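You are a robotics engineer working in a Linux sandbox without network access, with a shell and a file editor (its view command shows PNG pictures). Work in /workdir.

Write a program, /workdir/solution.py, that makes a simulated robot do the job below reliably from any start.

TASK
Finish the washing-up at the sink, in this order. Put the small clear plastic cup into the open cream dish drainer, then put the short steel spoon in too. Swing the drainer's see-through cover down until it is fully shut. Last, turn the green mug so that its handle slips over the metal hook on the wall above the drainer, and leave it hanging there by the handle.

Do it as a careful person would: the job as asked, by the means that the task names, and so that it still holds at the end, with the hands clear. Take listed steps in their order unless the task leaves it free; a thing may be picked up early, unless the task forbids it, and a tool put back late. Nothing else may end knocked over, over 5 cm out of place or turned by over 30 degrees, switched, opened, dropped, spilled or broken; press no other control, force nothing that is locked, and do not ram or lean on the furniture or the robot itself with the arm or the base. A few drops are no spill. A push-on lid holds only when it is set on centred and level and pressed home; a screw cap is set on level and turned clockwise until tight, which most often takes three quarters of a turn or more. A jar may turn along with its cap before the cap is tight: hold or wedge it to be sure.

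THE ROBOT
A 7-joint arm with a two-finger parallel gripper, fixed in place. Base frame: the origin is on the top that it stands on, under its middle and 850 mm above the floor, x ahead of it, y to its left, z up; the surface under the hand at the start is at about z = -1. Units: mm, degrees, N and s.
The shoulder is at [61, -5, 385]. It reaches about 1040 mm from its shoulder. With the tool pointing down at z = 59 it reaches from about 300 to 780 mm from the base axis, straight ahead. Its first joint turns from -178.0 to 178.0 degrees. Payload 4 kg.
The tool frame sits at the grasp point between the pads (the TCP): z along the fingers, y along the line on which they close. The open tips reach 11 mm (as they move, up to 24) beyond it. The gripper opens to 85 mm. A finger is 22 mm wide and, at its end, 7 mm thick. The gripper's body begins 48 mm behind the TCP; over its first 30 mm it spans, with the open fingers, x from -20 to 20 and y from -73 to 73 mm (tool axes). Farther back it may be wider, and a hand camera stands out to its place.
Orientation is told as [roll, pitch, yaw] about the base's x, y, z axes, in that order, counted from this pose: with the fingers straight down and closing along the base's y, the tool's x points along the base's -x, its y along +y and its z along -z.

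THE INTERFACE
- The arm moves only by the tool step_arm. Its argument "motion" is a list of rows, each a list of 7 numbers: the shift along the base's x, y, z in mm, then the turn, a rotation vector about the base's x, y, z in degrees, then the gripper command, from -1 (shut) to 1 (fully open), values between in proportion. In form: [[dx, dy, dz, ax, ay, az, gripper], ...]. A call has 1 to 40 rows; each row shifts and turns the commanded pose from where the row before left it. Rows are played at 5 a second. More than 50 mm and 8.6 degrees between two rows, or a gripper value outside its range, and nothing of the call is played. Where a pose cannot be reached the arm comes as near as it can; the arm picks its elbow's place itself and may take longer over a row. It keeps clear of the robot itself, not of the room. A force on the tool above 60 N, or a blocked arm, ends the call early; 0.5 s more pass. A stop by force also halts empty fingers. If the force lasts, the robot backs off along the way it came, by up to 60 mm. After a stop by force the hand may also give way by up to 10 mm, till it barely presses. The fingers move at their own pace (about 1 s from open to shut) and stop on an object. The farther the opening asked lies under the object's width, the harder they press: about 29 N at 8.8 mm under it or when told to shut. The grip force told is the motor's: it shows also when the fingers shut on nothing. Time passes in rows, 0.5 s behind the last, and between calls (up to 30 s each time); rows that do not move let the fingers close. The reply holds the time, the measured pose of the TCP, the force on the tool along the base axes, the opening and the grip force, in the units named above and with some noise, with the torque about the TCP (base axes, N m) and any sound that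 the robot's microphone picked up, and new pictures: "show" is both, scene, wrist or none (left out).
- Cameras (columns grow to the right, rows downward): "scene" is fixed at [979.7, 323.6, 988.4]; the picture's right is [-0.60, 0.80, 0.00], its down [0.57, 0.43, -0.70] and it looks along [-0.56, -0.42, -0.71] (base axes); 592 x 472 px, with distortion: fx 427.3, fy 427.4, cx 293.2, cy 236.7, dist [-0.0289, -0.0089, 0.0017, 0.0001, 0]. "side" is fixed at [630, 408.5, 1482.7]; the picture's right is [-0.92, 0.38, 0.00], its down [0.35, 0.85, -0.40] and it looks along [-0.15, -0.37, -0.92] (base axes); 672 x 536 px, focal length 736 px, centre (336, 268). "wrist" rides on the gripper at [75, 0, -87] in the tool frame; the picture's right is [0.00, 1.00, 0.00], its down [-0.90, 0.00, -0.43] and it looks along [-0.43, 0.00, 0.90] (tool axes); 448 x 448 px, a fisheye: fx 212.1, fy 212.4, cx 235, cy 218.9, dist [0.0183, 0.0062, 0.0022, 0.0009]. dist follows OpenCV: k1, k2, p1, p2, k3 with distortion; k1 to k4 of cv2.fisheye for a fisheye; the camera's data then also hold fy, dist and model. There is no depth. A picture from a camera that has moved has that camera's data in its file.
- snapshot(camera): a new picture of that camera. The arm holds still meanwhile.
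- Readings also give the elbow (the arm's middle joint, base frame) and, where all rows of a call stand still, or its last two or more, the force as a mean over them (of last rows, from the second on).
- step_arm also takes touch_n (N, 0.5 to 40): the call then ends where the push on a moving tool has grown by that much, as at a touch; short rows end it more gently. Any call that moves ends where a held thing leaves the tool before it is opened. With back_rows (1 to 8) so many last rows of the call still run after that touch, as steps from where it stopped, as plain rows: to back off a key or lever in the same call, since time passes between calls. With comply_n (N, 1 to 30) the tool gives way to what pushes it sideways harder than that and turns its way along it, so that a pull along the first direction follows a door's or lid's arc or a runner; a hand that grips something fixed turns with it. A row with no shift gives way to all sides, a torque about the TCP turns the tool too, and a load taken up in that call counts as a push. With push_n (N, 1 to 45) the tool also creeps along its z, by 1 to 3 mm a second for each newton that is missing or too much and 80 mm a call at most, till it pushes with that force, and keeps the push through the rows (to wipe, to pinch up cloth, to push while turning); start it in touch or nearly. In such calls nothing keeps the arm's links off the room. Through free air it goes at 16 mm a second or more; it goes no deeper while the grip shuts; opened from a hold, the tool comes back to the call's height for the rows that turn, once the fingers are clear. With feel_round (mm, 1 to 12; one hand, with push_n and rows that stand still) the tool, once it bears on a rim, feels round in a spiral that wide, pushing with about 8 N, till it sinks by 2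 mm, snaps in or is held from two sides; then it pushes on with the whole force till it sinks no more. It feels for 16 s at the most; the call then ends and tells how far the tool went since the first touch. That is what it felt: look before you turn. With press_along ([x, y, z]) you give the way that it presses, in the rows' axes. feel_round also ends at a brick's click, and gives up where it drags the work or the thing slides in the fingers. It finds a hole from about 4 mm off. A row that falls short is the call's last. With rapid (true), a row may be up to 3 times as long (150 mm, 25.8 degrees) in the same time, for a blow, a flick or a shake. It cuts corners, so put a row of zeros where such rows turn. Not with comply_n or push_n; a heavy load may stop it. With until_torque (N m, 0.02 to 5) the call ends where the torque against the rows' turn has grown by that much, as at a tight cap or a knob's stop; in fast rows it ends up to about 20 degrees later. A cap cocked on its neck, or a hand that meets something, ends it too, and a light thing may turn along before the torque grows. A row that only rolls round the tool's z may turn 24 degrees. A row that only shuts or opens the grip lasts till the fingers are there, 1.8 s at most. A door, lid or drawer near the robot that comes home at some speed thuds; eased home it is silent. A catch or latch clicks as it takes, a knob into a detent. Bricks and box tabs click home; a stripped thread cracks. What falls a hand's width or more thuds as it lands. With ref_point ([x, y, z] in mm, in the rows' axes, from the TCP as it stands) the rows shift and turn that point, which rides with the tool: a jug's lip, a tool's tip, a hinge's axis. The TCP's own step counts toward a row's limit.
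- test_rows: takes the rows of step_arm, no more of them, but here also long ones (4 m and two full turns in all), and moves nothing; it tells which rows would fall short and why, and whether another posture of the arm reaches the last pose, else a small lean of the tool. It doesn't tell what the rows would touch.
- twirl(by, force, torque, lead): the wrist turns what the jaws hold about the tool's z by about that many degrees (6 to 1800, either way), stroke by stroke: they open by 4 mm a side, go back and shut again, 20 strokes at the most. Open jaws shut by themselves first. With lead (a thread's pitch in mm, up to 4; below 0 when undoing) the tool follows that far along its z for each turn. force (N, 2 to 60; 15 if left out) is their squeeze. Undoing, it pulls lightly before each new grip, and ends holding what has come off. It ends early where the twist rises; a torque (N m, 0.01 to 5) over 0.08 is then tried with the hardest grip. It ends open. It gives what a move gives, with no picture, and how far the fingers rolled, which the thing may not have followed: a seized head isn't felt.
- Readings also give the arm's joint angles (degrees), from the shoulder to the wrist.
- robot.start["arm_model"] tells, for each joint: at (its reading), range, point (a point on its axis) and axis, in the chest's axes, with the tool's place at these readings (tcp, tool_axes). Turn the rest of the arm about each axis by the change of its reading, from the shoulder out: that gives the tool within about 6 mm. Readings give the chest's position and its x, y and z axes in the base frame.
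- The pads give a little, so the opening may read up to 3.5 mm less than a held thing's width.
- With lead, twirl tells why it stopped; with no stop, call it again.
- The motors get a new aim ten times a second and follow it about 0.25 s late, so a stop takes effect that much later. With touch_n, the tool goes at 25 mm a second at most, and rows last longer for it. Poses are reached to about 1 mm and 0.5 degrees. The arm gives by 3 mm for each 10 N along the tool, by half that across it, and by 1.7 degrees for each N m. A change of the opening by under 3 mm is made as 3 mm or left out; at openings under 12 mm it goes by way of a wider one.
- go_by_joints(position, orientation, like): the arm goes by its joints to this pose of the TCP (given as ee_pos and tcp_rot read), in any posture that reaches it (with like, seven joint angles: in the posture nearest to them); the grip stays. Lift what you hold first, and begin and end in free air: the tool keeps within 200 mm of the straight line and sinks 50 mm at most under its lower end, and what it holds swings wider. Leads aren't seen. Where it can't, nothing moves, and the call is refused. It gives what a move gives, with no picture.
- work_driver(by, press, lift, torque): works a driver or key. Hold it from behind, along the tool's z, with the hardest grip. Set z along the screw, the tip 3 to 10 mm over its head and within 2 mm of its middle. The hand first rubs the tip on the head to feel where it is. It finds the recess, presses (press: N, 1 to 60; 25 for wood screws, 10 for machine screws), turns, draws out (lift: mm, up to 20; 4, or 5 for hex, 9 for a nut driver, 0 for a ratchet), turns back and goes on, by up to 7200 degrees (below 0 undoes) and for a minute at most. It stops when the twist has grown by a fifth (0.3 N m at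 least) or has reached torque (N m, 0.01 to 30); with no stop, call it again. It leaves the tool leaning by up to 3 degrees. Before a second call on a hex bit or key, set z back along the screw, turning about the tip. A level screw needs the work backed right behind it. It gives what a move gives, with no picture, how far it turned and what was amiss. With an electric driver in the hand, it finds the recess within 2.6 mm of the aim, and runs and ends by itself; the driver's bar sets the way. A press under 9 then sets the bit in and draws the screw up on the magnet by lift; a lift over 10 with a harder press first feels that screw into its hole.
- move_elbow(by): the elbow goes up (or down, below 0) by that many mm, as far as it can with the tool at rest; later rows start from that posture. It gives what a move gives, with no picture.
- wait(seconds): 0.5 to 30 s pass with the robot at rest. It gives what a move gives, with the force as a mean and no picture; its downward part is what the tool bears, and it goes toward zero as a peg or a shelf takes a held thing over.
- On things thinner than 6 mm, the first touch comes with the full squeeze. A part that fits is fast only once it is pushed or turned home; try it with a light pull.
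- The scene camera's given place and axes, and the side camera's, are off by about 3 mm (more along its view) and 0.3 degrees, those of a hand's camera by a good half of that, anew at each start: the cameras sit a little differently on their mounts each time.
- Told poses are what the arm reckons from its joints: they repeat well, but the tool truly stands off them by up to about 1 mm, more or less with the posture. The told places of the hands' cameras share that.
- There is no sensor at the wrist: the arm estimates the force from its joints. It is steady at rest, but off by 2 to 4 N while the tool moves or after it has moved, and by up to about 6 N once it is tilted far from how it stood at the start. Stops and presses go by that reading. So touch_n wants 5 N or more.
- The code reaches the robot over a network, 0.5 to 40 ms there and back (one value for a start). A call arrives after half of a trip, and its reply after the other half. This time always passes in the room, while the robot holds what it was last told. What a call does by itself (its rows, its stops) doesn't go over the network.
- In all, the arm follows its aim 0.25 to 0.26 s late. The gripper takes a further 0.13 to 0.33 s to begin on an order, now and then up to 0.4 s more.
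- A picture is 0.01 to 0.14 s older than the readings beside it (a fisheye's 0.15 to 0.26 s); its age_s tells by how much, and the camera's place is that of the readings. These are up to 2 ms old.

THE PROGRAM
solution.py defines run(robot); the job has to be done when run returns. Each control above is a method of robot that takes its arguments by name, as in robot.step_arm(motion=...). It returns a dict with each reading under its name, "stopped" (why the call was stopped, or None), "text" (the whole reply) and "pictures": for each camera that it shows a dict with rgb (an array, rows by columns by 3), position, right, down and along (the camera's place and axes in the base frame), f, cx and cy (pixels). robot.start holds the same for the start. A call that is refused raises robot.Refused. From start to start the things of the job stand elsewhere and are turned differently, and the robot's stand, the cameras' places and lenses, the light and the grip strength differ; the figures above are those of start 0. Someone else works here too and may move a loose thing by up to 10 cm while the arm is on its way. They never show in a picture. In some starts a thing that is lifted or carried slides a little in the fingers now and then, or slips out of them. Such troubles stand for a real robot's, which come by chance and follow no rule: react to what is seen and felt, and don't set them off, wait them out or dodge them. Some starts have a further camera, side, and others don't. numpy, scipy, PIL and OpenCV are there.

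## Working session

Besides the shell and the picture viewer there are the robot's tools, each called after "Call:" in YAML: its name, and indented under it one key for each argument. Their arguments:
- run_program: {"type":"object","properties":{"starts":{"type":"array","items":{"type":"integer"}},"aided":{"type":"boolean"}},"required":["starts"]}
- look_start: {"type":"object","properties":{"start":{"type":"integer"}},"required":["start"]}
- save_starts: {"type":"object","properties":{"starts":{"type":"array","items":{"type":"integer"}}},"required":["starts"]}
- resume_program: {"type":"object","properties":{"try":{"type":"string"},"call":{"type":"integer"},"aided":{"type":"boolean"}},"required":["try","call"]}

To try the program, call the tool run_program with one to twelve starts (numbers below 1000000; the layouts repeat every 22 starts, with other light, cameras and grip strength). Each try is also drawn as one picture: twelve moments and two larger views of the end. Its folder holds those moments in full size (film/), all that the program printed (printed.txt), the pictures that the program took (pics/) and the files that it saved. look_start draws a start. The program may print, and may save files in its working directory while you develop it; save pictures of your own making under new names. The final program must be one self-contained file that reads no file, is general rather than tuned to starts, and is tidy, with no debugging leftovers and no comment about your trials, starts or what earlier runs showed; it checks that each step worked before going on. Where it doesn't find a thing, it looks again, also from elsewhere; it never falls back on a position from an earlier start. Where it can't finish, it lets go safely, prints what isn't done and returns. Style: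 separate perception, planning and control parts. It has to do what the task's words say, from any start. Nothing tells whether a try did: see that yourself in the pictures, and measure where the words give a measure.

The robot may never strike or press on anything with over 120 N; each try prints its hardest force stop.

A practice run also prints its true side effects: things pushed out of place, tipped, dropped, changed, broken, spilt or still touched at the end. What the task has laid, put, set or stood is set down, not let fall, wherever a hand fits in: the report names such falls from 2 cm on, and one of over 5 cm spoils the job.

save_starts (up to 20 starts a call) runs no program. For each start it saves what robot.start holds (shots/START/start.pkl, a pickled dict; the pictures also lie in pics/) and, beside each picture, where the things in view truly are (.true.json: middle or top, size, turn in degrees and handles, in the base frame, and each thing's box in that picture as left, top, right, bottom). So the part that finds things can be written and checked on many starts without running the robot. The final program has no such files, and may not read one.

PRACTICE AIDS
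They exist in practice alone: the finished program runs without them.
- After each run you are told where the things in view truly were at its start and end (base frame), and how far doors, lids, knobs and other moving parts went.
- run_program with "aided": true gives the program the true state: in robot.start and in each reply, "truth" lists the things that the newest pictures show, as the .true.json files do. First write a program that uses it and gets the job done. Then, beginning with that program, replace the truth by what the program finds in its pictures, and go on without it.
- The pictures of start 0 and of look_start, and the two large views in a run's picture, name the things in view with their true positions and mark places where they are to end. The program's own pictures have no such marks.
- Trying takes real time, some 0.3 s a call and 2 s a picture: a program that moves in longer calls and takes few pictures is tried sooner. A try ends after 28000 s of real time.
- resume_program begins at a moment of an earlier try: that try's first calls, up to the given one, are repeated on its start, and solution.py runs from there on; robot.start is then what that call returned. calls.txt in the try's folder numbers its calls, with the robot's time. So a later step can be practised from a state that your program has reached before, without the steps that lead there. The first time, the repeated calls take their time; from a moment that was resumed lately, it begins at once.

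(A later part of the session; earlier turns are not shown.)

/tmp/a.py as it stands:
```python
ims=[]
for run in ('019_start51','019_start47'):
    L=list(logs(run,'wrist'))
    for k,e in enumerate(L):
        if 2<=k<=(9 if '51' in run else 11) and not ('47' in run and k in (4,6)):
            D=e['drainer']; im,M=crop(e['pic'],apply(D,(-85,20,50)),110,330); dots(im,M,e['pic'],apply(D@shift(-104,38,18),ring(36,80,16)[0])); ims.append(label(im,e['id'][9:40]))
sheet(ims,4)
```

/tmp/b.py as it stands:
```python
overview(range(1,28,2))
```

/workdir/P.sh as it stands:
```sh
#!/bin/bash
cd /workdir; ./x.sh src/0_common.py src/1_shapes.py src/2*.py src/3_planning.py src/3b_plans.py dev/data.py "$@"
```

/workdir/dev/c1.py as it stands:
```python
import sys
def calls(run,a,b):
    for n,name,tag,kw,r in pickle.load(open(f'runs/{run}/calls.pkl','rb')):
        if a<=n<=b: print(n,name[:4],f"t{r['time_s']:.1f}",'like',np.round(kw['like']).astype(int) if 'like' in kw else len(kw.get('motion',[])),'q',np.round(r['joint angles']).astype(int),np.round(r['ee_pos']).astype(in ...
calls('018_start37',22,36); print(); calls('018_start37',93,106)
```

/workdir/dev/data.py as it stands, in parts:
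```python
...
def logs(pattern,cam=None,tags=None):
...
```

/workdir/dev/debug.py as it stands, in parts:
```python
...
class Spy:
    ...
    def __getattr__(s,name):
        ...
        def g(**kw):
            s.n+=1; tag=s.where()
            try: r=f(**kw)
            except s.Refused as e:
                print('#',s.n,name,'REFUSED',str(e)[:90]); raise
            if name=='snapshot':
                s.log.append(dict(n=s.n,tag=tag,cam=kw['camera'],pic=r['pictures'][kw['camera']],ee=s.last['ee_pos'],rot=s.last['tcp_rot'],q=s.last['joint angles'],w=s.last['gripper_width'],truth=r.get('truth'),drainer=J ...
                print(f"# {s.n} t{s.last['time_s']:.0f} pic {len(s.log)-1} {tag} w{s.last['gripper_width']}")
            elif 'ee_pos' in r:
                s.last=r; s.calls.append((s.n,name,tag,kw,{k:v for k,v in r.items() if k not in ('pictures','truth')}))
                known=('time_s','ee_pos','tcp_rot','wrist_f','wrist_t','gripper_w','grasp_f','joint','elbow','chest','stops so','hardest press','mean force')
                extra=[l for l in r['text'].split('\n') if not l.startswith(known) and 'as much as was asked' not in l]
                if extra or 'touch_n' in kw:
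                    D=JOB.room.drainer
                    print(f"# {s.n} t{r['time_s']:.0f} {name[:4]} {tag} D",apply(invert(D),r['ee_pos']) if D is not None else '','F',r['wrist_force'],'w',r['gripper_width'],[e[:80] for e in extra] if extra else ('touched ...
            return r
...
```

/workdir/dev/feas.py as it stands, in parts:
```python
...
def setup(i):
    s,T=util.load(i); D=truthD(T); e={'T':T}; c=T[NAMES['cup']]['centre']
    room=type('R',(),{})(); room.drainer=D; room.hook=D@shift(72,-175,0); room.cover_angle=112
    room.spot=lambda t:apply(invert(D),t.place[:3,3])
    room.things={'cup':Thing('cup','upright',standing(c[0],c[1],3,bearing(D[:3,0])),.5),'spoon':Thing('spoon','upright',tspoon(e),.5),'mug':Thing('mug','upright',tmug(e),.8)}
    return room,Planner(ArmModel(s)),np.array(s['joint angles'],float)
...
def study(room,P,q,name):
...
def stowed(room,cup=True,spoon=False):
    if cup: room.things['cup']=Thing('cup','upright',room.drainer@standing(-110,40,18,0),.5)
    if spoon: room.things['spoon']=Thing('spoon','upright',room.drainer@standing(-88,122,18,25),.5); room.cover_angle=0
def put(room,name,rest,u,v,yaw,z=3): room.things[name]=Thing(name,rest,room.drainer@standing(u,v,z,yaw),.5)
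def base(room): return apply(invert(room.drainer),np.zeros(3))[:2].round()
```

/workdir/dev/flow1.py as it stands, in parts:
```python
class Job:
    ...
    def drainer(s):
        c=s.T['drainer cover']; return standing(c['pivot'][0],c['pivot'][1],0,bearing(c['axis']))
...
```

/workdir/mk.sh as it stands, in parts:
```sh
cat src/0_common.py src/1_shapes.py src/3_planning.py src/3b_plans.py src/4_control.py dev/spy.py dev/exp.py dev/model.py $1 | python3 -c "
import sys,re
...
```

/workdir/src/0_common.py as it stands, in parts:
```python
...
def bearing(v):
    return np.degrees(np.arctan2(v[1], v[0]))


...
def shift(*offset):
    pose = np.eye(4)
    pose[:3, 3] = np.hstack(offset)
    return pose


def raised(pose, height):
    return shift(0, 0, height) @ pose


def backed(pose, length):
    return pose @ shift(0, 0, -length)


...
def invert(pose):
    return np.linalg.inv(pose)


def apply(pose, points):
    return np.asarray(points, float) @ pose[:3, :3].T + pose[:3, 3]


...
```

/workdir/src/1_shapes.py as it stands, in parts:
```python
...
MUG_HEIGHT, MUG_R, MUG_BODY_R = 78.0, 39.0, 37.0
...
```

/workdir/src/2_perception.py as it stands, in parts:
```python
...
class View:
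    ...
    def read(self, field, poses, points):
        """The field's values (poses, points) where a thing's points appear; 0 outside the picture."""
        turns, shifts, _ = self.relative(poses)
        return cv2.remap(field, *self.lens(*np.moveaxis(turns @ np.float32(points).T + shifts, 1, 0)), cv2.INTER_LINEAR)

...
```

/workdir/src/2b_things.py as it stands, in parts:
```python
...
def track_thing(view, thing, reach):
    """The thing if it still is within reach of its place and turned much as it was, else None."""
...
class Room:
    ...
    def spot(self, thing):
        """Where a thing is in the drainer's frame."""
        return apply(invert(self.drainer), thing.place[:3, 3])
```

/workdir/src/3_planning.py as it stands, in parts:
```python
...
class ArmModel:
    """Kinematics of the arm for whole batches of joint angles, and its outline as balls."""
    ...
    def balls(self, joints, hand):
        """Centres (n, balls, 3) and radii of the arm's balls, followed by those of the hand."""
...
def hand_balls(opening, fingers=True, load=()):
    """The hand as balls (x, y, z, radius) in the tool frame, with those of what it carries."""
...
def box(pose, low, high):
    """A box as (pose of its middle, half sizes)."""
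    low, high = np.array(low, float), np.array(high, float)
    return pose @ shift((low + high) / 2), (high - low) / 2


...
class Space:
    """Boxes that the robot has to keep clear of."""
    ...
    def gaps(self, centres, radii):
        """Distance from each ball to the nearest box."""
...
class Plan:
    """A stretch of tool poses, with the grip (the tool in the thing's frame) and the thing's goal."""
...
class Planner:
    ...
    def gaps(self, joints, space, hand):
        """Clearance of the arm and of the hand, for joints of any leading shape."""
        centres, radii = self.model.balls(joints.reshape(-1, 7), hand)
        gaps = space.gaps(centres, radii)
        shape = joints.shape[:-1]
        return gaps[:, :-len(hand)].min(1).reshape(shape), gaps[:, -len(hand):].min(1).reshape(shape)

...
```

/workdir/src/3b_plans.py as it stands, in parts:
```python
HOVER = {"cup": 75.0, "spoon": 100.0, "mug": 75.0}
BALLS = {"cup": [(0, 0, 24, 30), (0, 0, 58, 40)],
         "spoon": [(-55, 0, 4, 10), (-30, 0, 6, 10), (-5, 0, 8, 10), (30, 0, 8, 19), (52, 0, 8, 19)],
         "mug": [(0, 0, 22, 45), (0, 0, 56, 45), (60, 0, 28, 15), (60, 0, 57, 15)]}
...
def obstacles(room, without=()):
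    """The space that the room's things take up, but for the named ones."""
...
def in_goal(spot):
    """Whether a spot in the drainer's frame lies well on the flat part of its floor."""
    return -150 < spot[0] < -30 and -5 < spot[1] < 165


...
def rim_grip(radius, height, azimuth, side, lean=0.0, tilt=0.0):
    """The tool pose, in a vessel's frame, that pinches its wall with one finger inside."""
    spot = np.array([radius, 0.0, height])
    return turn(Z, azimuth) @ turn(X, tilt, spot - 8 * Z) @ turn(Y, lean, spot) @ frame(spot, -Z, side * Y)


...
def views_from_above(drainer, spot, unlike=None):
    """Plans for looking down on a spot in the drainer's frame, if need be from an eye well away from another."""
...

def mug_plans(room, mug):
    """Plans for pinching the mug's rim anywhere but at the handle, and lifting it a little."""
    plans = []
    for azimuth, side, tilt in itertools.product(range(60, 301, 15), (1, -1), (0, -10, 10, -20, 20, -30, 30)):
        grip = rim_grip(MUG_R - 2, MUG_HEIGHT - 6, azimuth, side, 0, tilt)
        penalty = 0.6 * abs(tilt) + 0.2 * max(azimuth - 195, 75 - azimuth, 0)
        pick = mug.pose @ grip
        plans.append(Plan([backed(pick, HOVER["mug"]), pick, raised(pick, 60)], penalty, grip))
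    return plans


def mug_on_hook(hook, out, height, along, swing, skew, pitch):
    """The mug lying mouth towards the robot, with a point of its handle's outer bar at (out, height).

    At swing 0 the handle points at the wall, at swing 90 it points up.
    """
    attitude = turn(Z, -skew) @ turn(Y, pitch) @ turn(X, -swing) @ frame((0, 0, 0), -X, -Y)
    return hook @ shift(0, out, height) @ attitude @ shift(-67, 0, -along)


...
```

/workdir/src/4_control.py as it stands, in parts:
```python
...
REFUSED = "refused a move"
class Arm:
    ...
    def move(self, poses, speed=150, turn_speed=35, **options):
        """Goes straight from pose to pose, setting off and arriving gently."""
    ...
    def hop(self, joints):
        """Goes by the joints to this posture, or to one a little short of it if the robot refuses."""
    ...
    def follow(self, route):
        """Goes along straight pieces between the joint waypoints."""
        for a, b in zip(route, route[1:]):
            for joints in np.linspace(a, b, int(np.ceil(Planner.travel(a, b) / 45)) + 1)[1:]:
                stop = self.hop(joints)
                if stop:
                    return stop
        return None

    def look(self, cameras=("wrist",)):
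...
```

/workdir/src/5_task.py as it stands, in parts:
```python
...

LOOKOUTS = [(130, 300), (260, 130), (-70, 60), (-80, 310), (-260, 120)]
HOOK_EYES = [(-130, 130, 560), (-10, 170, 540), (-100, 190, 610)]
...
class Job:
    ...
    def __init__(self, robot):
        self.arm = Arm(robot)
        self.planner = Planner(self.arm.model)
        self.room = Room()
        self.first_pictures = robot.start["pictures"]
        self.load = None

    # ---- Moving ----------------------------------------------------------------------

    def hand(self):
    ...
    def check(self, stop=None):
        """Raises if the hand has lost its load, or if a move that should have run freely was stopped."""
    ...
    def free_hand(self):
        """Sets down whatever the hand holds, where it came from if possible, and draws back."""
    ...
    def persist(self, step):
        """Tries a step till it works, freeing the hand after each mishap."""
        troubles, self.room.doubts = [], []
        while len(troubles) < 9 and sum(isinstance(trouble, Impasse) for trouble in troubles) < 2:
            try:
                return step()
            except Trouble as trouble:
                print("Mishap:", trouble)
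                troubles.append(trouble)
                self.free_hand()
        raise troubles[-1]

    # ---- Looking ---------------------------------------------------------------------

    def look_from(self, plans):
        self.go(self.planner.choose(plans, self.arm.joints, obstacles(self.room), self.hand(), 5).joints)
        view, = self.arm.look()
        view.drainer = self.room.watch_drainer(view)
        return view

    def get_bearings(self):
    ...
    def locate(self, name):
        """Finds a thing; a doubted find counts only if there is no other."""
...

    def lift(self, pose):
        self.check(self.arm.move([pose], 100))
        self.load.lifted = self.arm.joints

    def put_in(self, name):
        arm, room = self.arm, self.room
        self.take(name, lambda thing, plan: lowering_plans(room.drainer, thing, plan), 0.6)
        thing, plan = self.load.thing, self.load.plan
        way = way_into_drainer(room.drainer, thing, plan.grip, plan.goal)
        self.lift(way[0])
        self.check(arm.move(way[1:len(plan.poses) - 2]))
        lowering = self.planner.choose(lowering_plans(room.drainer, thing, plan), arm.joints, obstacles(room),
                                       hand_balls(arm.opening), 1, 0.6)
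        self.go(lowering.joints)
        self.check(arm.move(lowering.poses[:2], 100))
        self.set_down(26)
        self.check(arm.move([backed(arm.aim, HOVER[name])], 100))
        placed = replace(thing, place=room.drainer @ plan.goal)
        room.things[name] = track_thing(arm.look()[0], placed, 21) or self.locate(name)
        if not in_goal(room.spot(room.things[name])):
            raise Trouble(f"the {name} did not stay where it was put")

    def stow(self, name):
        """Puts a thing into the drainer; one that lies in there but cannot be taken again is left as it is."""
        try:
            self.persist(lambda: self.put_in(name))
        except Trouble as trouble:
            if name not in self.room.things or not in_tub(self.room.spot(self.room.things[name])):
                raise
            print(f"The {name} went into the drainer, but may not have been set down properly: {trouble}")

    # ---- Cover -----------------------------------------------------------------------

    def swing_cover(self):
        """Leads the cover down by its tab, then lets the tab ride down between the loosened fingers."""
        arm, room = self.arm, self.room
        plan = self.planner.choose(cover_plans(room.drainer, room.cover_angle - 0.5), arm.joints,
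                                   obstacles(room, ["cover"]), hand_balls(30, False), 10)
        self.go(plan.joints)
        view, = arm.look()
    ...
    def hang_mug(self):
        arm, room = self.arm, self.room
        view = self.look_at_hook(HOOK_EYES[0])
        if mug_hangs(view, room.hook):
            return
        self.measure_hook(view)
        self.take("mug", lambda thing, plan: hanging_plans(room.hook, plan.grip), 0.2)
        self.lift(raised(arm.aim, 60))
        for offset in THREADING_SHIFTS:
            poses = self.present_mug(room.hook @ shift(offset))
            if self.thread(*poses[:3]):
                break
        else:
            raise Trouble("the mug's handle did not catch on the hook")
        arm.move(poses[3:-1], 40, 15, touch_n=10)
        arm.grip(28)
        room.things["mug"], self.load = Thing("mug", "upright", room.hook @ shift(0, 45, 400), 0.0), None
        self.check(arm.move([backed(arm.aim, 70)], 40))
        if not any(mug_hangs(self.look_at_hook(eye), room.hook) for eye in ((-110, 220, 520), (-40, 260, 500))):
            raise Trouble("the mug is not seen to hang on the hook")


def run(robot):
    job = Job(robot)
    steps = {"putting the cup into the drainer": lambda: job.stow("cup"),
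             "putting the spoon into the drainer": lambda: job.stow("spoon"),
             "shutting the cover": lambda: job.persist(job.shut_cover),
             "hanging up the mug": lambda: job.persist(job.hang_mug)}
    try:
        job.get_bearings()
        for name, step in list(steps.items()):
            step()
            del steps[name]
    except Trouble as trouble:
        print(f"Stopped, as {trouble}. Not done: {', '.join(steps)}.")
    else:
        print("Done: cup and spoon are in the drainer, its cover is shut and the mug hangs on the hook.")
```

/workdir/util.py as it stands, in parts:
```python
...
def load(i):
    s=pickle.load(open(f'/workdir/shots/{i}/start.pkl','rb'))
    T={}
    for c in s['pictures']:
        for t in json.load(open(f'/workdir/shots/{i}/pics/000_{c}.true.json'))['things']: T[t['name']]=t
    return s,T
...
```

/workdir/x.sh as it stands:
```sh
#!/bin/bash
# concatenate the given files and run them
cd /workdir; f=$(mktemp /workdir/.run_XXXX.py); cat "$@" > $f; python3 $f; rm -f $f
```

View /workdir/view/a.png

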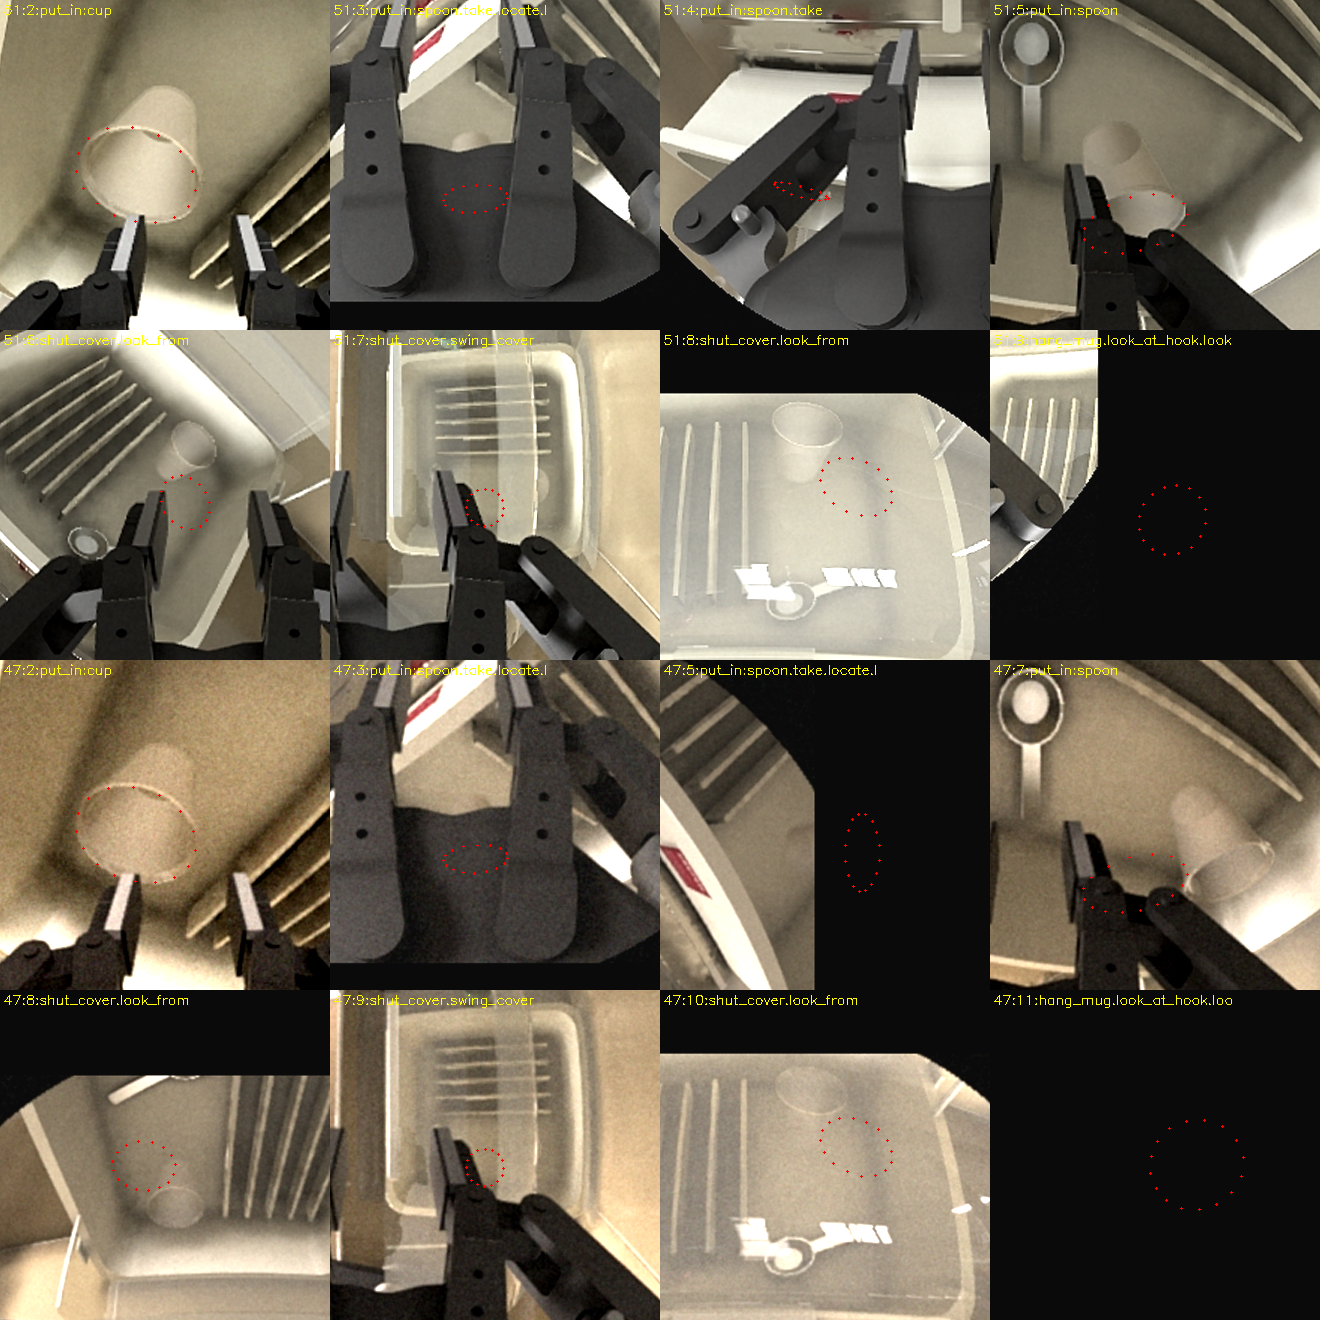

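```bash
cd /workdir && cat > dev/h2.py <<'E'
def near(run,a,b,cup):
    C=pickle.load(open(f'runs/{run}/calls.pkl','rb')); L=list(logs(run,'wrist')); D=L[3]['drainer']; m=ArmModel(util.load(0)[0]); prev=None
    sp=Space([box(D@shift(*cup),(-36,-36,0),(36,36,81))])
    for n,name,tag,kw,r in C:
        q=np.array(r['joint angles'],float)
        if prev is not None and a<=n<=b:
            c,rad=m.balls(np.linspace(prev,q,20),hand_balls(r['gripper_width'])); print(n,name[:4],tag[-28:],f"t{r['time_s']:.0f} gap {sp.gaps(c,rad).min():.0f}",apply(invert(D),r['ee_pos']).round(),r['wrist_force'],[l for l in r['text'].split('\n') if l.startswith('heard')])
        prev=q
near('019_start51',38,50,(-101,39,18)); print(); near('019_start47',22,59,(-104,38,18))
E
./P.sh dev/h2.py | awk '{ if ($0 !~ /gap [0-9][0-9][0-9]/) print }'; grep -n -B3 -A3 REFUSED runs/019_start51/debug.txt | cut -c1-170; grep -B6 -A1 Mishap runs/019_start49/debug.txt runs/019_start42/debug.txt -h| cut -c1-170; grep -A22 'hang_mug.take w' runs/019_start47/debug.txt | cut -c1-170 | head -20
```

```text
38 step put_in:spoon t88 gap 62 [-81. 125. 176.] [1.2, 1.1, 0.8] []
39 step put_in:spoon t90 gap 12 [-81. 124.  52.] [-0.4, 0.1, 0.0] []
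40 step put_in:spoon.set_down t92 gap 8 [-81. 125.  46.] [0.7, 0.0, 1.3] []
41 step put_in:spoon.set_down t93 gap 8 [-81. 125.  46.] [0.8, 0.0, 0.8] []
42 step put_in:spoon t95 gap 8 [-58. 136. 143.] [-0.5, 2.0, -1.9] []
43 wait put_in:spoon t96 gap 43 [-58. 136. 143.] [-0.5, 2.1, -2.0] []
45 step shut_cover t97 gap 41 [-58. 136. 143.] [-0.5, 2.2, -2.0] []
46 go_b shut_cover.look_from t100 gap 41 [ 89.  88. 177.] [0.6, -0.2, -1.7] []

22 step put_in:cup t52 gap -11 [-79.  77. 168.] [2.2, 0.9, -2.6] []
23 wait put_in:cup t53 gap 43 [-79.  77. 167.] [2.3, 1.0, -2.5] []
25 go_b .locate.look_round.look_from t57 gap 43 [ 52. 184. 197.] [1.3, -0.3, -3.8] []
54 step put_in:spoon t128 gap 63 [-81. 126. 176.] [0.0, 1.7, -2.6] []
55 step put_in:spoon t130 gap 14 [-81. 125.  52.] [-0.3, 0.5, 0.0] []
56 step put_in:spoon.set_down t132 gap 11 [-80. 125.  46.] [0.4, 1.1, 0.5] []
57 step put_in:spoon.set_down t133 gap 11 [-80. 125.  46.] [0.2, 1.1, 0.1] []
58 step put_in:spoon t135 gap 11 [-57. 136. 144.] [-1.5, 1.5, -1.1] []
59 wait put_in:spoon t136 gap 45 [-57. 136. 143.] [-1.5, 1.6, -1.2] []
85-# 137 t278 step hang_mug.thread D [ 61.2 -43.1 498.1] F [0.9, 3.1, -1.4] w 2.7 free
86-# 138 t279 step hang_mug.thread D [ 61.2 -36.3 498.6] F [-0.1, 0.3, -1.0] w 2.7 touched
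87-# 140 t285 step hang_mug D [  1.7 -97.3 436.7] F [3.1, -4.0, -1.0] w 3.5 free
88:# 144 go_by_joints REFUSED it found no way there; nothing moved
89:# 145 go_by_joints REFUSED it found no way there; nothing moved
90:# 146 go_by_joints REFUSED it found no way there; nothing moved
91:# 147 go_by_joints REFUSED it found no way there; nothing moved
92-Mishap: the arm refused a move
93-# 152 t299 pic 17 hang_mug.look_at_hook.look_from w28.1
94-     mug_hangs True (0.0s)
# 79 t169 pic 11 hang_mug.take.locate.look_round.look_from w34.7
     find_thing mug upright 0.93 [248.6  63.3   3. ] yaw -91 (0.2s)
     choose_with_sequel n3 score 562 pen 0 q [  34   66  -21   46 -160  -71  100] grip [-9.6 35.7 72. ] [ 0.  0. -1.]  (1.9s)
# 84 t179 pic 12 hang_mug.take w34.7
     track_thing upright 0.68 [251.2  64.3   3. ] yaw -93 (0.1s)
# 86 t182 step hang_mug.take D [287.4  71.7  75.1] F [4.5, 1.7, 1.6] w 34.7 free
Mishap: the fingers missed the mug
# 94 t198 pic 13 hang_mug.look_at_hook.look_from w19.9
--
     choose_with_sequel n7 score 489 pen 30 q [ 66  52 -12  86  28  54  43] grip [ 8.2  0.  23.2] [-0.3  0.  -1. ] goal [-88. 122.] 25 (2.4s)
# 32 t79 pic 4 put_in:spoon.take w26.7
     track_thing upright 0.57 [ 91.6 311.2   3. ] yaw 90 (0.0s)
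# 34 t83 step put_in:spoon.take D [ 92.  319.3  35.9] F [-0.1, -0.6, -0.2] w 26.7 free
# 35 t84 step put_in:spoon.take D [ 91.7 319.3  29.2] F [-1.0, -1.8, 0.8] w 26.7 touched
# 37 t88 step put_in:spoon.lift D [ 91.3 319.5 119.2] F [-1.8, -1.3, -0.6] w 0.0 ['stopped in row 6: the held thing left the tool; the commanded pose is now the me']
Mishap: the spoon slipped out of the fingers
# 43 t94 pic 5 put_in:spoon.take.locate.look_round.look_from w20.0
# 105 t235 pic 14 hang_mug.take w34.7
     track_thing upright 0.69 [282.6  38.3   3. ] yaw -89 (0.1s)
# 107 t239 step hang_mug.take D [272.3  73.8  75.1] F [-1.1, 1.0, -0.5] w 34.7 free
# 109 t243 step hang_mug.lift D [272.4  73.5 134.5] F [1.1, 1.5, -2.3] w 0.0 ['stopped in row 6: the held thing left the tool; the commanded pose is now the me']
Mishap: the mug slipped out of the fingers
# 116 t257 pic 15 hang_mug.look_at_hook.look_from w20.1
     mug_hangs False (0.0s)
# 120 t264 pic 16 hang_mug.measure_hook.look_at_hook.look_from w20.1
     refine_hook [ 549.6 -394.9    1.6] 0.4 0.49 (0.3s)
     find_hook [ 549.5 -393.1    1.6] 0.0 0.49 (0.2s)
     refine_hook [ 550.  -393.6    2.1] 0.4 0.50 (0.5s)
# 125 t280 pic 17 hang_mug.take.locate.look_round.look_from w20.1
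     find_thing mug upright 0.54 [319.5  38.2   3. ] yaw -85 (0.4s)
     choose_with_sequel n3 score 515 pen 9 q [ -16   79  -25   15 -156  -87 -106] grip [-18.5 -32.   72. ] [ 0.  0. -1.]  (3.0s)
# 132 t300 pic 18 hang_mug.take w34.1
     track_thing upright 0.54 [315.4  40.    3. ] yaw -86 (0.0s)
# 134 t304 step hang_mug.take D [282.7  56.2  75. ] F [-0.3, 1.2, -1.8] w 34.1 free
     choose n8 score 268 pen 0 q [ 49  38 122 120  87 -64 -37] grip [-18.5 -32.   72. ] [ 0.  0. -1.] (20, 28) (0.2s)
# 144 t328 pic 19 hang_mug.present_mug w4.7
     find_mug_grip [-19.8 -29.8  68.8] 149.8 (0.3s)
```

```bash
cd /workdir && sed -i '/^calls(/d' dev/c1.py && echo "calls('019_start51',138,152); print(); calls('019_start43',92,97)" > /tmp/a.py && ./P.sh dev/c1.py /tmp/a.py | cut -c1-170; sed -n 143,149p runs/019_start51/calls.txt | cut -c1-260; grep -h -B3 'left the tool' runs/01[3-7]*/printed.txt runs/01[3-7]*/debug.txt 2>/dev/null | grep -v choose| cut -c1-140; grep -A3 -h 'missed the mug' runs/019_start49/debug.txt | head -0; grep find_thing runs/019_start49/debug.txt | tail -1
```

```text
138 step t279.4 like 11 q [ 77  42 112 118  80 -73 -52] [595 166 499] F [-0.1, 0.3, -1.0] stopped in row 5: the force on the tool 
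139 step t280.3 like 2 q [ 75  42 111 118  80 -73 -51] [600 161 497] F [0.6, 1.4, -1.6] None
140 step t285.3 like 22 q [ 54  44 103 120  80 -87  21] [596  80 437] F [3.1, -4.0, -1.0] None
141 step t287.9 like 1 q [ 54  44 103 121  80 -87  20] [596  79 436] F [1.1, 3.0, -2.0] None
142 step t290.6 like 11 q [ 59  37 114 122  91 -90  22] [545  56 475] F [0.2, 1.1, -1.9] None
143 go_b t292.1 like [ 64  34 106 121  85 -85  26] q [ 64  35 107 121  84 -87  26] [560 134 483] F [-0.1, 0.8, -2.3] None
148 step t292.9 like 1 q [ 64  35 107 121  84 -87  26] [560 133 483] F [-0.2, 1.0, -1.9] None
149 go_b t294.8 like [ 74  40 122 112  85 -87  44] q [ 76  38 121 112  86 -84  44] [571 156 561] F [0.6, 2.7, -2.2] None
150 go_b t298.0 like [ 82  56 129 114  78 -61  92] q [ 83  54 128 114  79 -58  93] [616 119 594] F [0.9, 1.9, -0.9] None
151 wait t299.0 like 0 q [ 83  54 128 114  79 -58  93] [616 119 594] F [1.0, 1.9, -0.9] None

92 step t215.8 like 9 q [ 41  82  22  20 -23  80  12] [633 445  74] F [1.1, -0.2, 1.6] None
93 step t217.4 like 1 q [ 41  82  22  20 -23  80  12] [633 445  76] F [1.2, 0.5, 1.5] None
94 step t219.1 like 6 q [ 40  78  22  17 -22  86  11] [633 444 136] F [0.4, 0.1, -1.9] None
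95 go_b t221.1 like [ 51  69  45  23 -39  89  28] q [ 46  74  34  21 -31  87  20] [610 471 174] F [0.4, 1.4, -4.6] the held thing left the tool; the comman
96 step t223.2 like 1 q [ 46  74  34  21 -31  87  20] [610 472 176] F [0.5, -0.5, 0.9] None
97 step t224.9 like 6 q [ 44  73  33  12 -30  94  18] [613 472 228] F [0.8, 0.6, -1.1] None
143 292.1 s go_by_joints
144 292.9 s step_arm
145 294.8 s go_by_joints
146 298.0 s go_by_joints
147 299.0 s wait
148 299.0 s snapshot
   truth cup [251. 219.  44.] -93.0 0
plan cup 217 33.0 [ 38.4  84.   92.4  50.8 -70.2  92.1  74.9]
   truth cup [251. 219.  44.] -93.0 0
# 19 step_ 22 t 37.4 [354.5, -100.1, 229.4] F [0.2, 1.8, -1.3] w 0.0 22.7 q [48, 65, 102, 123, -51, 74, 105]  ['heard: thud', 'stopped in ro
TROUBLE cup stopped in row 22: the held thing left the tool; the commanded pose is now the measured one [ 354.5 -100.1  229.4] 0.0
--
   truth spoon [ 92. 311.   7.] 0.0 4
plan spoon 256 0 [ 53.6  77.9  85.4  89.9 -77.8  85.5 125.3]
   truth spoon [ 92. 311.   7.] 0.0 4
# 70 step_ 10 t 102.8 [570.1, 145.8, 138.2] F [-0.6, 0.1, -1.7] w 0.0 21.8 q [53, 73, 81, 90, -73, 81, 124]  ['stopped in row 7: the held th
TROUBLE spoon stopped in row 7: the held thing left the tool; the commanded pose is now the measured one [570.1 145.8 138.2] 0.0
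   truth spoon [ 81. 297.   7.] 3.0 4
plan spoon 259 0 [ 53.5  76.2  83.9  93.2 -76.4  83.3 131.2]
   truth spoon [ 81. 297.   7.] 3.0 4
# 91 step_ 10 t 125.2 [558.3, 131.7, 177.5] F [-2.2, 1.2, -3.3] w 0.0 23.1 q [53, 68, 82, 92, -68, 82, 128]  ['heard: thud', 'stopped in row
TROUBLE spoon stopped in row 10: the held thing left the tool; the commanded pose is now the measured one [558.3 131.7 177.5] 0.0
--
   truth spoon [ 91.9 311.1   7. ] 45.0 4
plan spoon 229 50 [  76.5   61.    -2.    63.8   20.    67.7 -132.3]
   truth spoon [ 91.9 311.1   7. ] 45.0 4
# 40 step_ 10 t 64.9 [293.2, 511.8, 166.2] F [1.1, 0.4, 1.4] w 0.0 15.8 q [76, 55, 2, 68, 17, 68, -128]  ['stopped in row 9: the held thing 
TROUBLE spoon stopped in row 9: the held thing left the tool; the commanded pose is now the measured one [293.2 511.8 166.2] 0.0
--
{'name': 'short steel spoon', 'centre': [570.0, 143.0, 7.0], 'size': [40.0, 127.0, 11.0], 'yaw': 0.0, 'tilt': 4, 'foot_top_z': [-3.0, 17.0]}
grip 14.7 27.3 [0.9 0.8 0.8] 100.7
   30 101.6 [-1.8  0.2 20.8] 4 14.7 28.6 None
# 8 step_ 2 t 102.8 [570.6, 144.4, 87.2] F [1.3, 0.4, -1.6] w 0.0 22.4 q [52, 78, 78, 90, -78, 78, 126]  ['stopped in row 2: the held thing 
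   60 102.8 [25.6  5.8 82.2] 4 0.0 22.4 stopped in row 2: the held thing left the tool; the commanded pose is now the measured one
--
   30 114.0 [-1.9  0.2 23.2] 2 14.7 29.0 None
   60 114.9 [-1.2 -0.2 23.8] 2 14.7 28.6 None
   100 115.8 [-1.7 -0.  23.3] 2 14.7 29.3 None
# 21 step_ 5 t 117.2 [574.6, 170.9, 174.1] F [0.6, 0.3, -1.6] w 0.0 22.8 q [55, 70, 82, 86, -69, 84, 136]  ['heard: thud', 'stopped in row 5
   150 117.2 [-41.9 -63.  164.8] 180 0.0 22.8 stopped in row 5: the held thing left the tool; the commanded pose is now the measured one
--
     track_thing upright 0.54 [ 92.8 310.8   3. ] yaw 90 (0.0s)
# 32 t73 step put_in:spoon.take D [ 92.8 312.7  36.7] F [0.4, -0.7, 0.0] w 27.3 free
# 33 t75 step put_in:spoon.take D [ 92.6 312.2  27.4] F [-0.1, -0.3, 0.1] w 26.9 touched
# 35 t77 step put_in:spoon.lift D [ 92.5 312.9  96.1] F [0.5, 0.5, 0.1] w 0.0 ['stopped in row 5: the held thing left the tool; the commande
--
# 85 t174 pic 12 hang_mug.take w34.9
     track_thing upright 0.69 [256.4  68.4   3. ] yaw -72 (0.0s)
# 87 t178 step hang_mug.take D [292.8  70.7  75. ] F [-1.3, 1.9, 0.0] w 34.9 free
# 89 t181 step hang_mug.lift D [293.3  70.8 135.2] F [-0.4, 1.9, -2.0] w 0.0 ['stopped in row 5: the held thing left the tool; the commanded
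--
# 111 t224 pic 16 hang_mug.take w34.0
     track_thing upright 0.67 [259.6  66.3   3. ] yaw -62 (0.0s)
# 113 t227 step hang_mug.take D [295.1  76.3  74.6] F [-1.1, 2.4, -0.9] w 34.0 free
# 115 t230 step hang_mug.lift D [294.8  76.  135.5] F [-0.7, 2.0, -0.8] w 0.0 ['stopped in row 5: the held thing left the tool; the commande
--
# 22 t66 pic 3 put_in:cup.take w36.0
     track_thing upright 0.58 [251.5 257.5   3. ] yaw -0 (0.0s)
# 24 t70 step put_in:cup.take D [216.  259.6  78.7] F [-0.3, 0.3, 0.1] w 36.0 free
# 27 t78 step put_in:cup D [-123.4   68.6  228.9] F [0.0, 1.9, -2.0] w 0.0 ['heard: thud', 'stopped in row 21: the held thing left the tool;
     find_thing mug upright 0.76 [242.6 122.    3. ] yaw -91 (0.3s)
```

View /workdir/runs/019_start43/film.png

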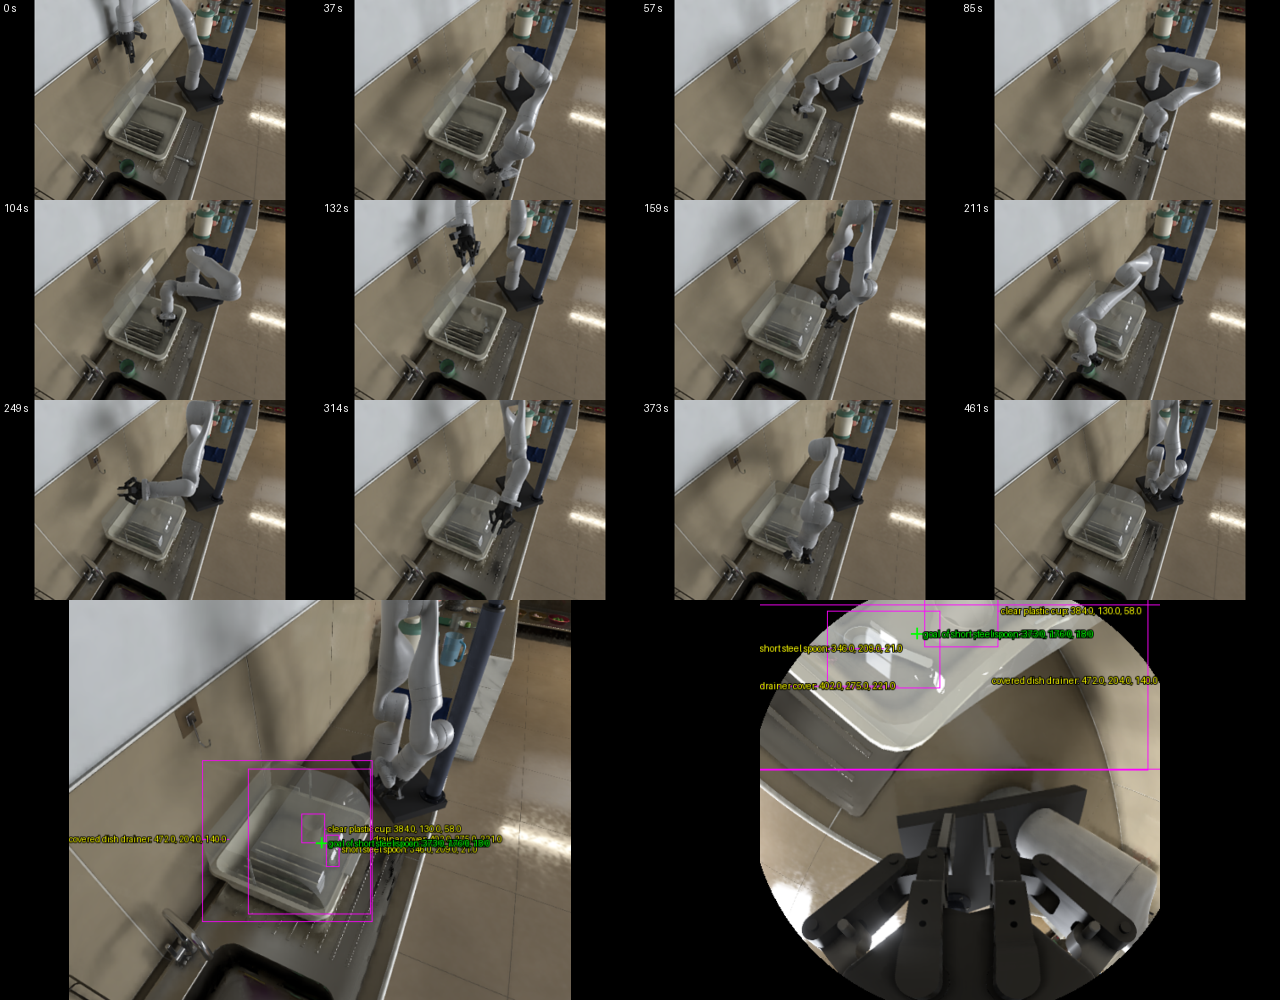

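```bash
cd /workdir && cat > /tmp/ed.py <<'E'
def sub(f,a,b):
    s=open(f).read(); assert s.count(a)==1,(f,a,s.count(a)); open(f,'w').write(s.replace(a,b))
def between(f,a,b,new):
    s=open(f).read(); i=s.index(a); j=s.index(b,i); open(f,'w').write(s[:i]+new+s[j:])
E
python3 - <<'E'
exec(open('/tmp/ed.py').read())
f='src/3b_plans.py'
between(f,'def mug_plans(','def mug_on_hook(','''def off_the_sink(room, mug):
    """The shift that takes the mug from the sink's edge as near to the drainer's side as there is room for it."""
    space, balls = obstacles(room, ["mug"]), np.array(BALLS["mug"])
    shifts = [shift(-length * room.drainer[:3, 0]) for length in np.arange(0, max(room.spot(mug)[0] - 235, 1), 4)]
    clear = [aside for aside in shifts
             if min(space.gaps(apply(aside @ raised(mug.pose, z), balls[:, :3]), balls[:, 3]).min() for z in (50, 80)) > 4]
    return clear[-1] if clear else np.eye(4)


def mug_plans(room, mug):
    """Plans for pinching the mug's rim anywhere but at the handle and lifting it, best well away from the sink."""
    plans, aside = [], off_the_sink(room, mug)
    for azimuth, side, tilt in itertools.product(range(60, 301, 15), (1, -1), (0, -10, 10, -20, 20, -30, 30)):
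        grip = rim_grip(MUG_R - 2, MUG_HEIGHT - 6, azimuth, side, 0, tilt)
        penalty = 0.6 * abs(tilt) + 0.2 * max(azimuth - 195, 75 - azimuth, 0)
        pick = mug.pose @ grip
        lifts = [(0, [raised(pick, 12), aside @ raised(pick, 25), aside @ raised(pick, 170)]), (70, [raised(pick, 60)])]
        plans += [Plan([backed(pick, HOVER["mug"]), pick] + lift, penalty + extra, grip) for extra, lift in lifts]
    return plans


''')
f='src/4_control.py'
sub(f,'''                stop = self.hop(joints)
                if stop:
''','''                stop = self.hop(joints)
                if stop == REFUSED:
                    stop = self.hop((self.joints + joints) / 2) or self.hop(joints)
                if stop:
''')
f='src/5_task.py'
sub(f,'''    def lift(self, pose):
        self.check(self.arm.move([pose], 100))
        self.load.lifted = self.arm.joints

    def put_in(self, name):
        arm, room = self.arm, self.room
''','''    def lift(self, poses):
        self.check(self.arm.move(poses, 100))
        self.load.lifted = self.arm.joints

    def review(self, names):
        """Sees where these things, which have been put into the drainer, are by now."""
        room = self.room
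        view = self.look_from(views_from_above(room.drainer, (-80, 70)))
        for name in names:
            with contextlib.suppress(Impasse):
                room.things[name] = track_thing(view, room.things[name], 15) or self.locate(name)

    def in_place(self, name):
        return in_goal(self.room.spot(self.room.things[name]))

    def put_in(self, name):
        arm, room = self.arm, self.room
        if self.troubles and name == "spoon":
            self.review(["cup"])
''')
sub(f,'self.lift(way[0])','self.lift(way[:1])')
sub(f,'''        self.check(arm.move(lowering.poses[:2], 100))
''','''        self.check(arm.move(lowering.poses[:2], 25, touch_n=8))
''')
sub(f,'''        if not in_goal(room.spot(room.things[name])):
            raise''','''        if not self.in_place(name):
            raise''')
sub(f,'''    # ---- Cover ---''','''    def put_back(self):
        """If the cup or the spoon has been moved since, puts them in again from that one on."""
        with contextlib.suppress(Trouble):
            self.persist(lambda: self.review(STOWED))
        for name in itertools.dropwhile(self.in_place, STOWED):
            self.stow(name)

    # ---- Cover ---''')
sub(f,'''        self.lift(raised(arm.aim, 60))
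''','''        moved = arm.aim @ invert(self.load.plan.poses[1])
        self.lift([moved @ pose for pose in self.load.plan.poses[2:]])
''')
between(f,'        troubles, self.room.doubts = [], []','    # ---- Looking','''        self.troubles, self.room.doubts = [], []
        while len(self.troubles) < 9 and sum(isinstance(trouble, Impasse) for trouble in self.troubles) < 2:
            try:
                return step()
            except Trouble as trouble:
                print("Mishap:", trouble)
                self.troubles.append(trouble)
                self.free_hand()
        raise self.troubles[-1]

''')
sub(f,'''        self.load = None

    # ---- Moving''','''        self.load = None
        self.troubles = []

    # ---- Moving''')
sub(f,'''LOOKOUTS = ''','''STOWED = ("cup", "spoon")
LOOKOUTS = ''')
sub(f,'''             "shutting the cover"''','''             "making sure that both are in": job.put_back,
             "shutting the cover"''')
sub('dev/debug.py',"print('#',s.n,name,'REFUSED',str(e)[:90])","print('#',s.n,name,'REFUSED',str(e)[:40],s.last['joint angles'],s.last['ee_pos'],np.round(kw.get('like',0)),np.round(kw.get('position',0)))")
E
cat > dev/f7.py <<'E'
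def mugs(ids):
    for i in ids:
        room,P,q=setup(i); stowed(room,True,True); m=room.things['mug']; a=off_the_sink(room,m)
        print(i,base(room),room.spot(m).round(),round(bearing((invert(room.drainer)@m.place)[:3,0])),'shift',round(np.linalg.norm(a[:3,3])),study(room,P,q,'mug')[4:],flush=True)
def cups(ids):
    rng=np.random.default_rng(ids[0])
    for i in ids:
      for u,v in ((-65,-52),(-125,-45),(-40,-20)):
        room,P,q=setup(i); stowed(room,True,True); room.cover_angle=112; put(room,'cup','upright',u,v,0,18)
        print(i,base(room),u,v,study(room,P,q,'cup')[:110],flush=True)
E
echo "mugs(range(22))" > /tmp/a.py; echo "cups([0,1,2,3,5,7])" > /tmp/b.py
time (OMP_NUM_THREADS=1 ./P.sh dev/feas.py dev/f7.py /tmp/a.py > /tmp/a.txt 2>&1 & OMP_NUM_THREADS=1 ./P.sh dev/feas.py dev/f7.py /tmp/b.py > /tmp/b.txt 2>&1; wait); cat /tmp/a.txt /tmp/b.txt | sed 's/  */ /g'
```

```text
0 [-478. 168.] [266. 48. 3.] 95 shift 16 direct score 452 pen 12 goal 0 0 3s
1 [-428. 218.] [252. 69. 3.] -90 shift 0 direct score 510 pen 0 goal 0 0 3s
2 [-428. 268.] [252. 69. 3.] -90 shift 0 direct score 513 pen 0 goal 0 0 2s
3 [-478. 218.] [283. 36. 3.] -87 shift 32 direct score 479 pen 12 goal 0 0 4s
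4 [-428. 218.] [264. 126. 3.] -103 shift 12 direct score 510 pen 0 goal 0 0 3s
5 [-428. 168.] [252. 68. 3.] -90 shift 0 direct score 499 pen 0 goal 0 0 3s
6 [-478. 168.] [252. 69. 3.] -90 shift 0 direct score 480 pen 12 goal 0 0 4s
7 [-478. 269.] [281. 103. 3.] -164 shift 4 direct score 482 pen 9 goal 0 0 3s
8 [-428. 218.] [263. 70. 3.] -66 shift 12 direct score 491 pen 6 goal 0 0 3s
9 [-428. 218.] [260. 104. 3.] -80 shift 8 direct score 506 pen 0 goal 0 0 2s
10 [-428. 218.] [260. 86. 3.] -101 shift 8 direct score 509 pen 0 goal 0 0 3s
11 [-478. 168.] [267. 111. 3.] 81 shift 16 direct score 444 pen 3 goal 0 0 5s
12 [-428. 268.] [252. 69. 3.] -90 shift 0 direct score 513 pen 0 goal 0 0 3s
13 [-428. 168.] [264. 104. 3.] -101 shift 12 direct score 500 pen 0 goal 0 0 2s
14 [-428. 168.] [252. 68. 3.] -90 shift 0 direct score 499 pen 0 goal 0 0 3s
15 [-428. 268.] [284. 54. 3.] 95 shift 32 direct score 432 pen 12 goal 0 0 3s
16 [-428. 218.] [284. 45. 3.] 85 shift 32 direct score 398 pen 12 goal 0 0 4s
17 [-428. 268.] [261. 56. 3.] -92 shift 12 direct score 501 pen 0 goal 0 0 3s
18 [-428. 218.] [269. 59. 3.] 113 shift 20 direct score 462 pen 12 goal 0 0 2s
19 [-428. 268.] [252. 69. 3.] -90 shift 0 direct score 523 pen 0 goal 0 0 2s
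20 [-428. 218.] [252. 69. 3.] -90 shift 0 direct score 510 pen 0 goal 0 0 2s
21 [-478. 218.] [284. 47. 3.] -104 shift 32 direct score 443 pen 12 goal 0 0 4s
0 [-478. 168.] -65 -52 BAD plans 672 pickclear 10 (best 7) allclear 0 seqclear 384 both 0 0s
0 [-478. 168.] -125 -45 BAD plans 672 pickclear 6 (best 3) allclear 0 seqclear 384 both 0 0s
0 [-478. 168.] -40 -20 ok direct score 447 pen 112 goal [-108. 36.] -15 2s
1 [-428. 218.] -65 -52 BAD plans 672 pickclear 10 (best 7) allclear 0 seqclear 384 both 0 0s
1 [-428. 218.] -125 -45 BAD plans 672 pickclear 6 (best 3) allclear 0 seqclear 384 both 0 0s
1 [-428. 218.] -40 -20 ok direct score 442 pen 112 goal [-108. 36.] -15 2s
2 [-428. 268.] -65 -52 BAD plans 672 pickclear 10 (best 7) allclear 0 seqclear 384 both 0 0s
2 [-428. 268.] -125 -45 BAD plans 672 pickclear 6 (best 3) allclear 0 seqclear 384 both 0 0s
2 [-428. 268.] -40 -20 ok direct score 441 pen 112 goal [-108. 36.] -15 2s
3 [-478. 218.] -65 -52 BAD plans 672 pickclear 10 (best 7) allclear 0 seqclear 384 both 0 0s
3 [-478. 218.] -125 -45 BAD plans 672 pickclear 6 (best 3) allclear 0 seqclear 384 both 0 0s
3 [-478. 218.] -40 -20 ok direct score 441 pen 112 goal [-108. 36.] -15 1s
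5 [-428. 168.] -65 -52 BAD plans 672 pickclear 10 (best 7) allclear 0 seqclear 384 both 0 0s
5 [-428. 168.] -125 -45 BAD plans 672 pickclear 6 (best 3) allclear 0 seqclear 384 both 0 0s
5 [-428. 168.] -40 -20 ok direct score 448 pen 112 goal [-108. 36.] -15 1s
7 [-478. 269.] -65 -52 BAD plans 672 pickclear 10 (best 7) allclear 0 seqclear 384 both 0 0s
7 [-478. 269.] -125 -45 BAD plans 672 pickclear 6 (best 3) allclear 0 seqclear 384 both 0 0s
7 [-478. 269.] -40 -20 ok direct score 442 pen 112 goal [-108. 36.] -15 1s
real	1m9.458s
user	1m33.310s
sys	0m0.918s
```

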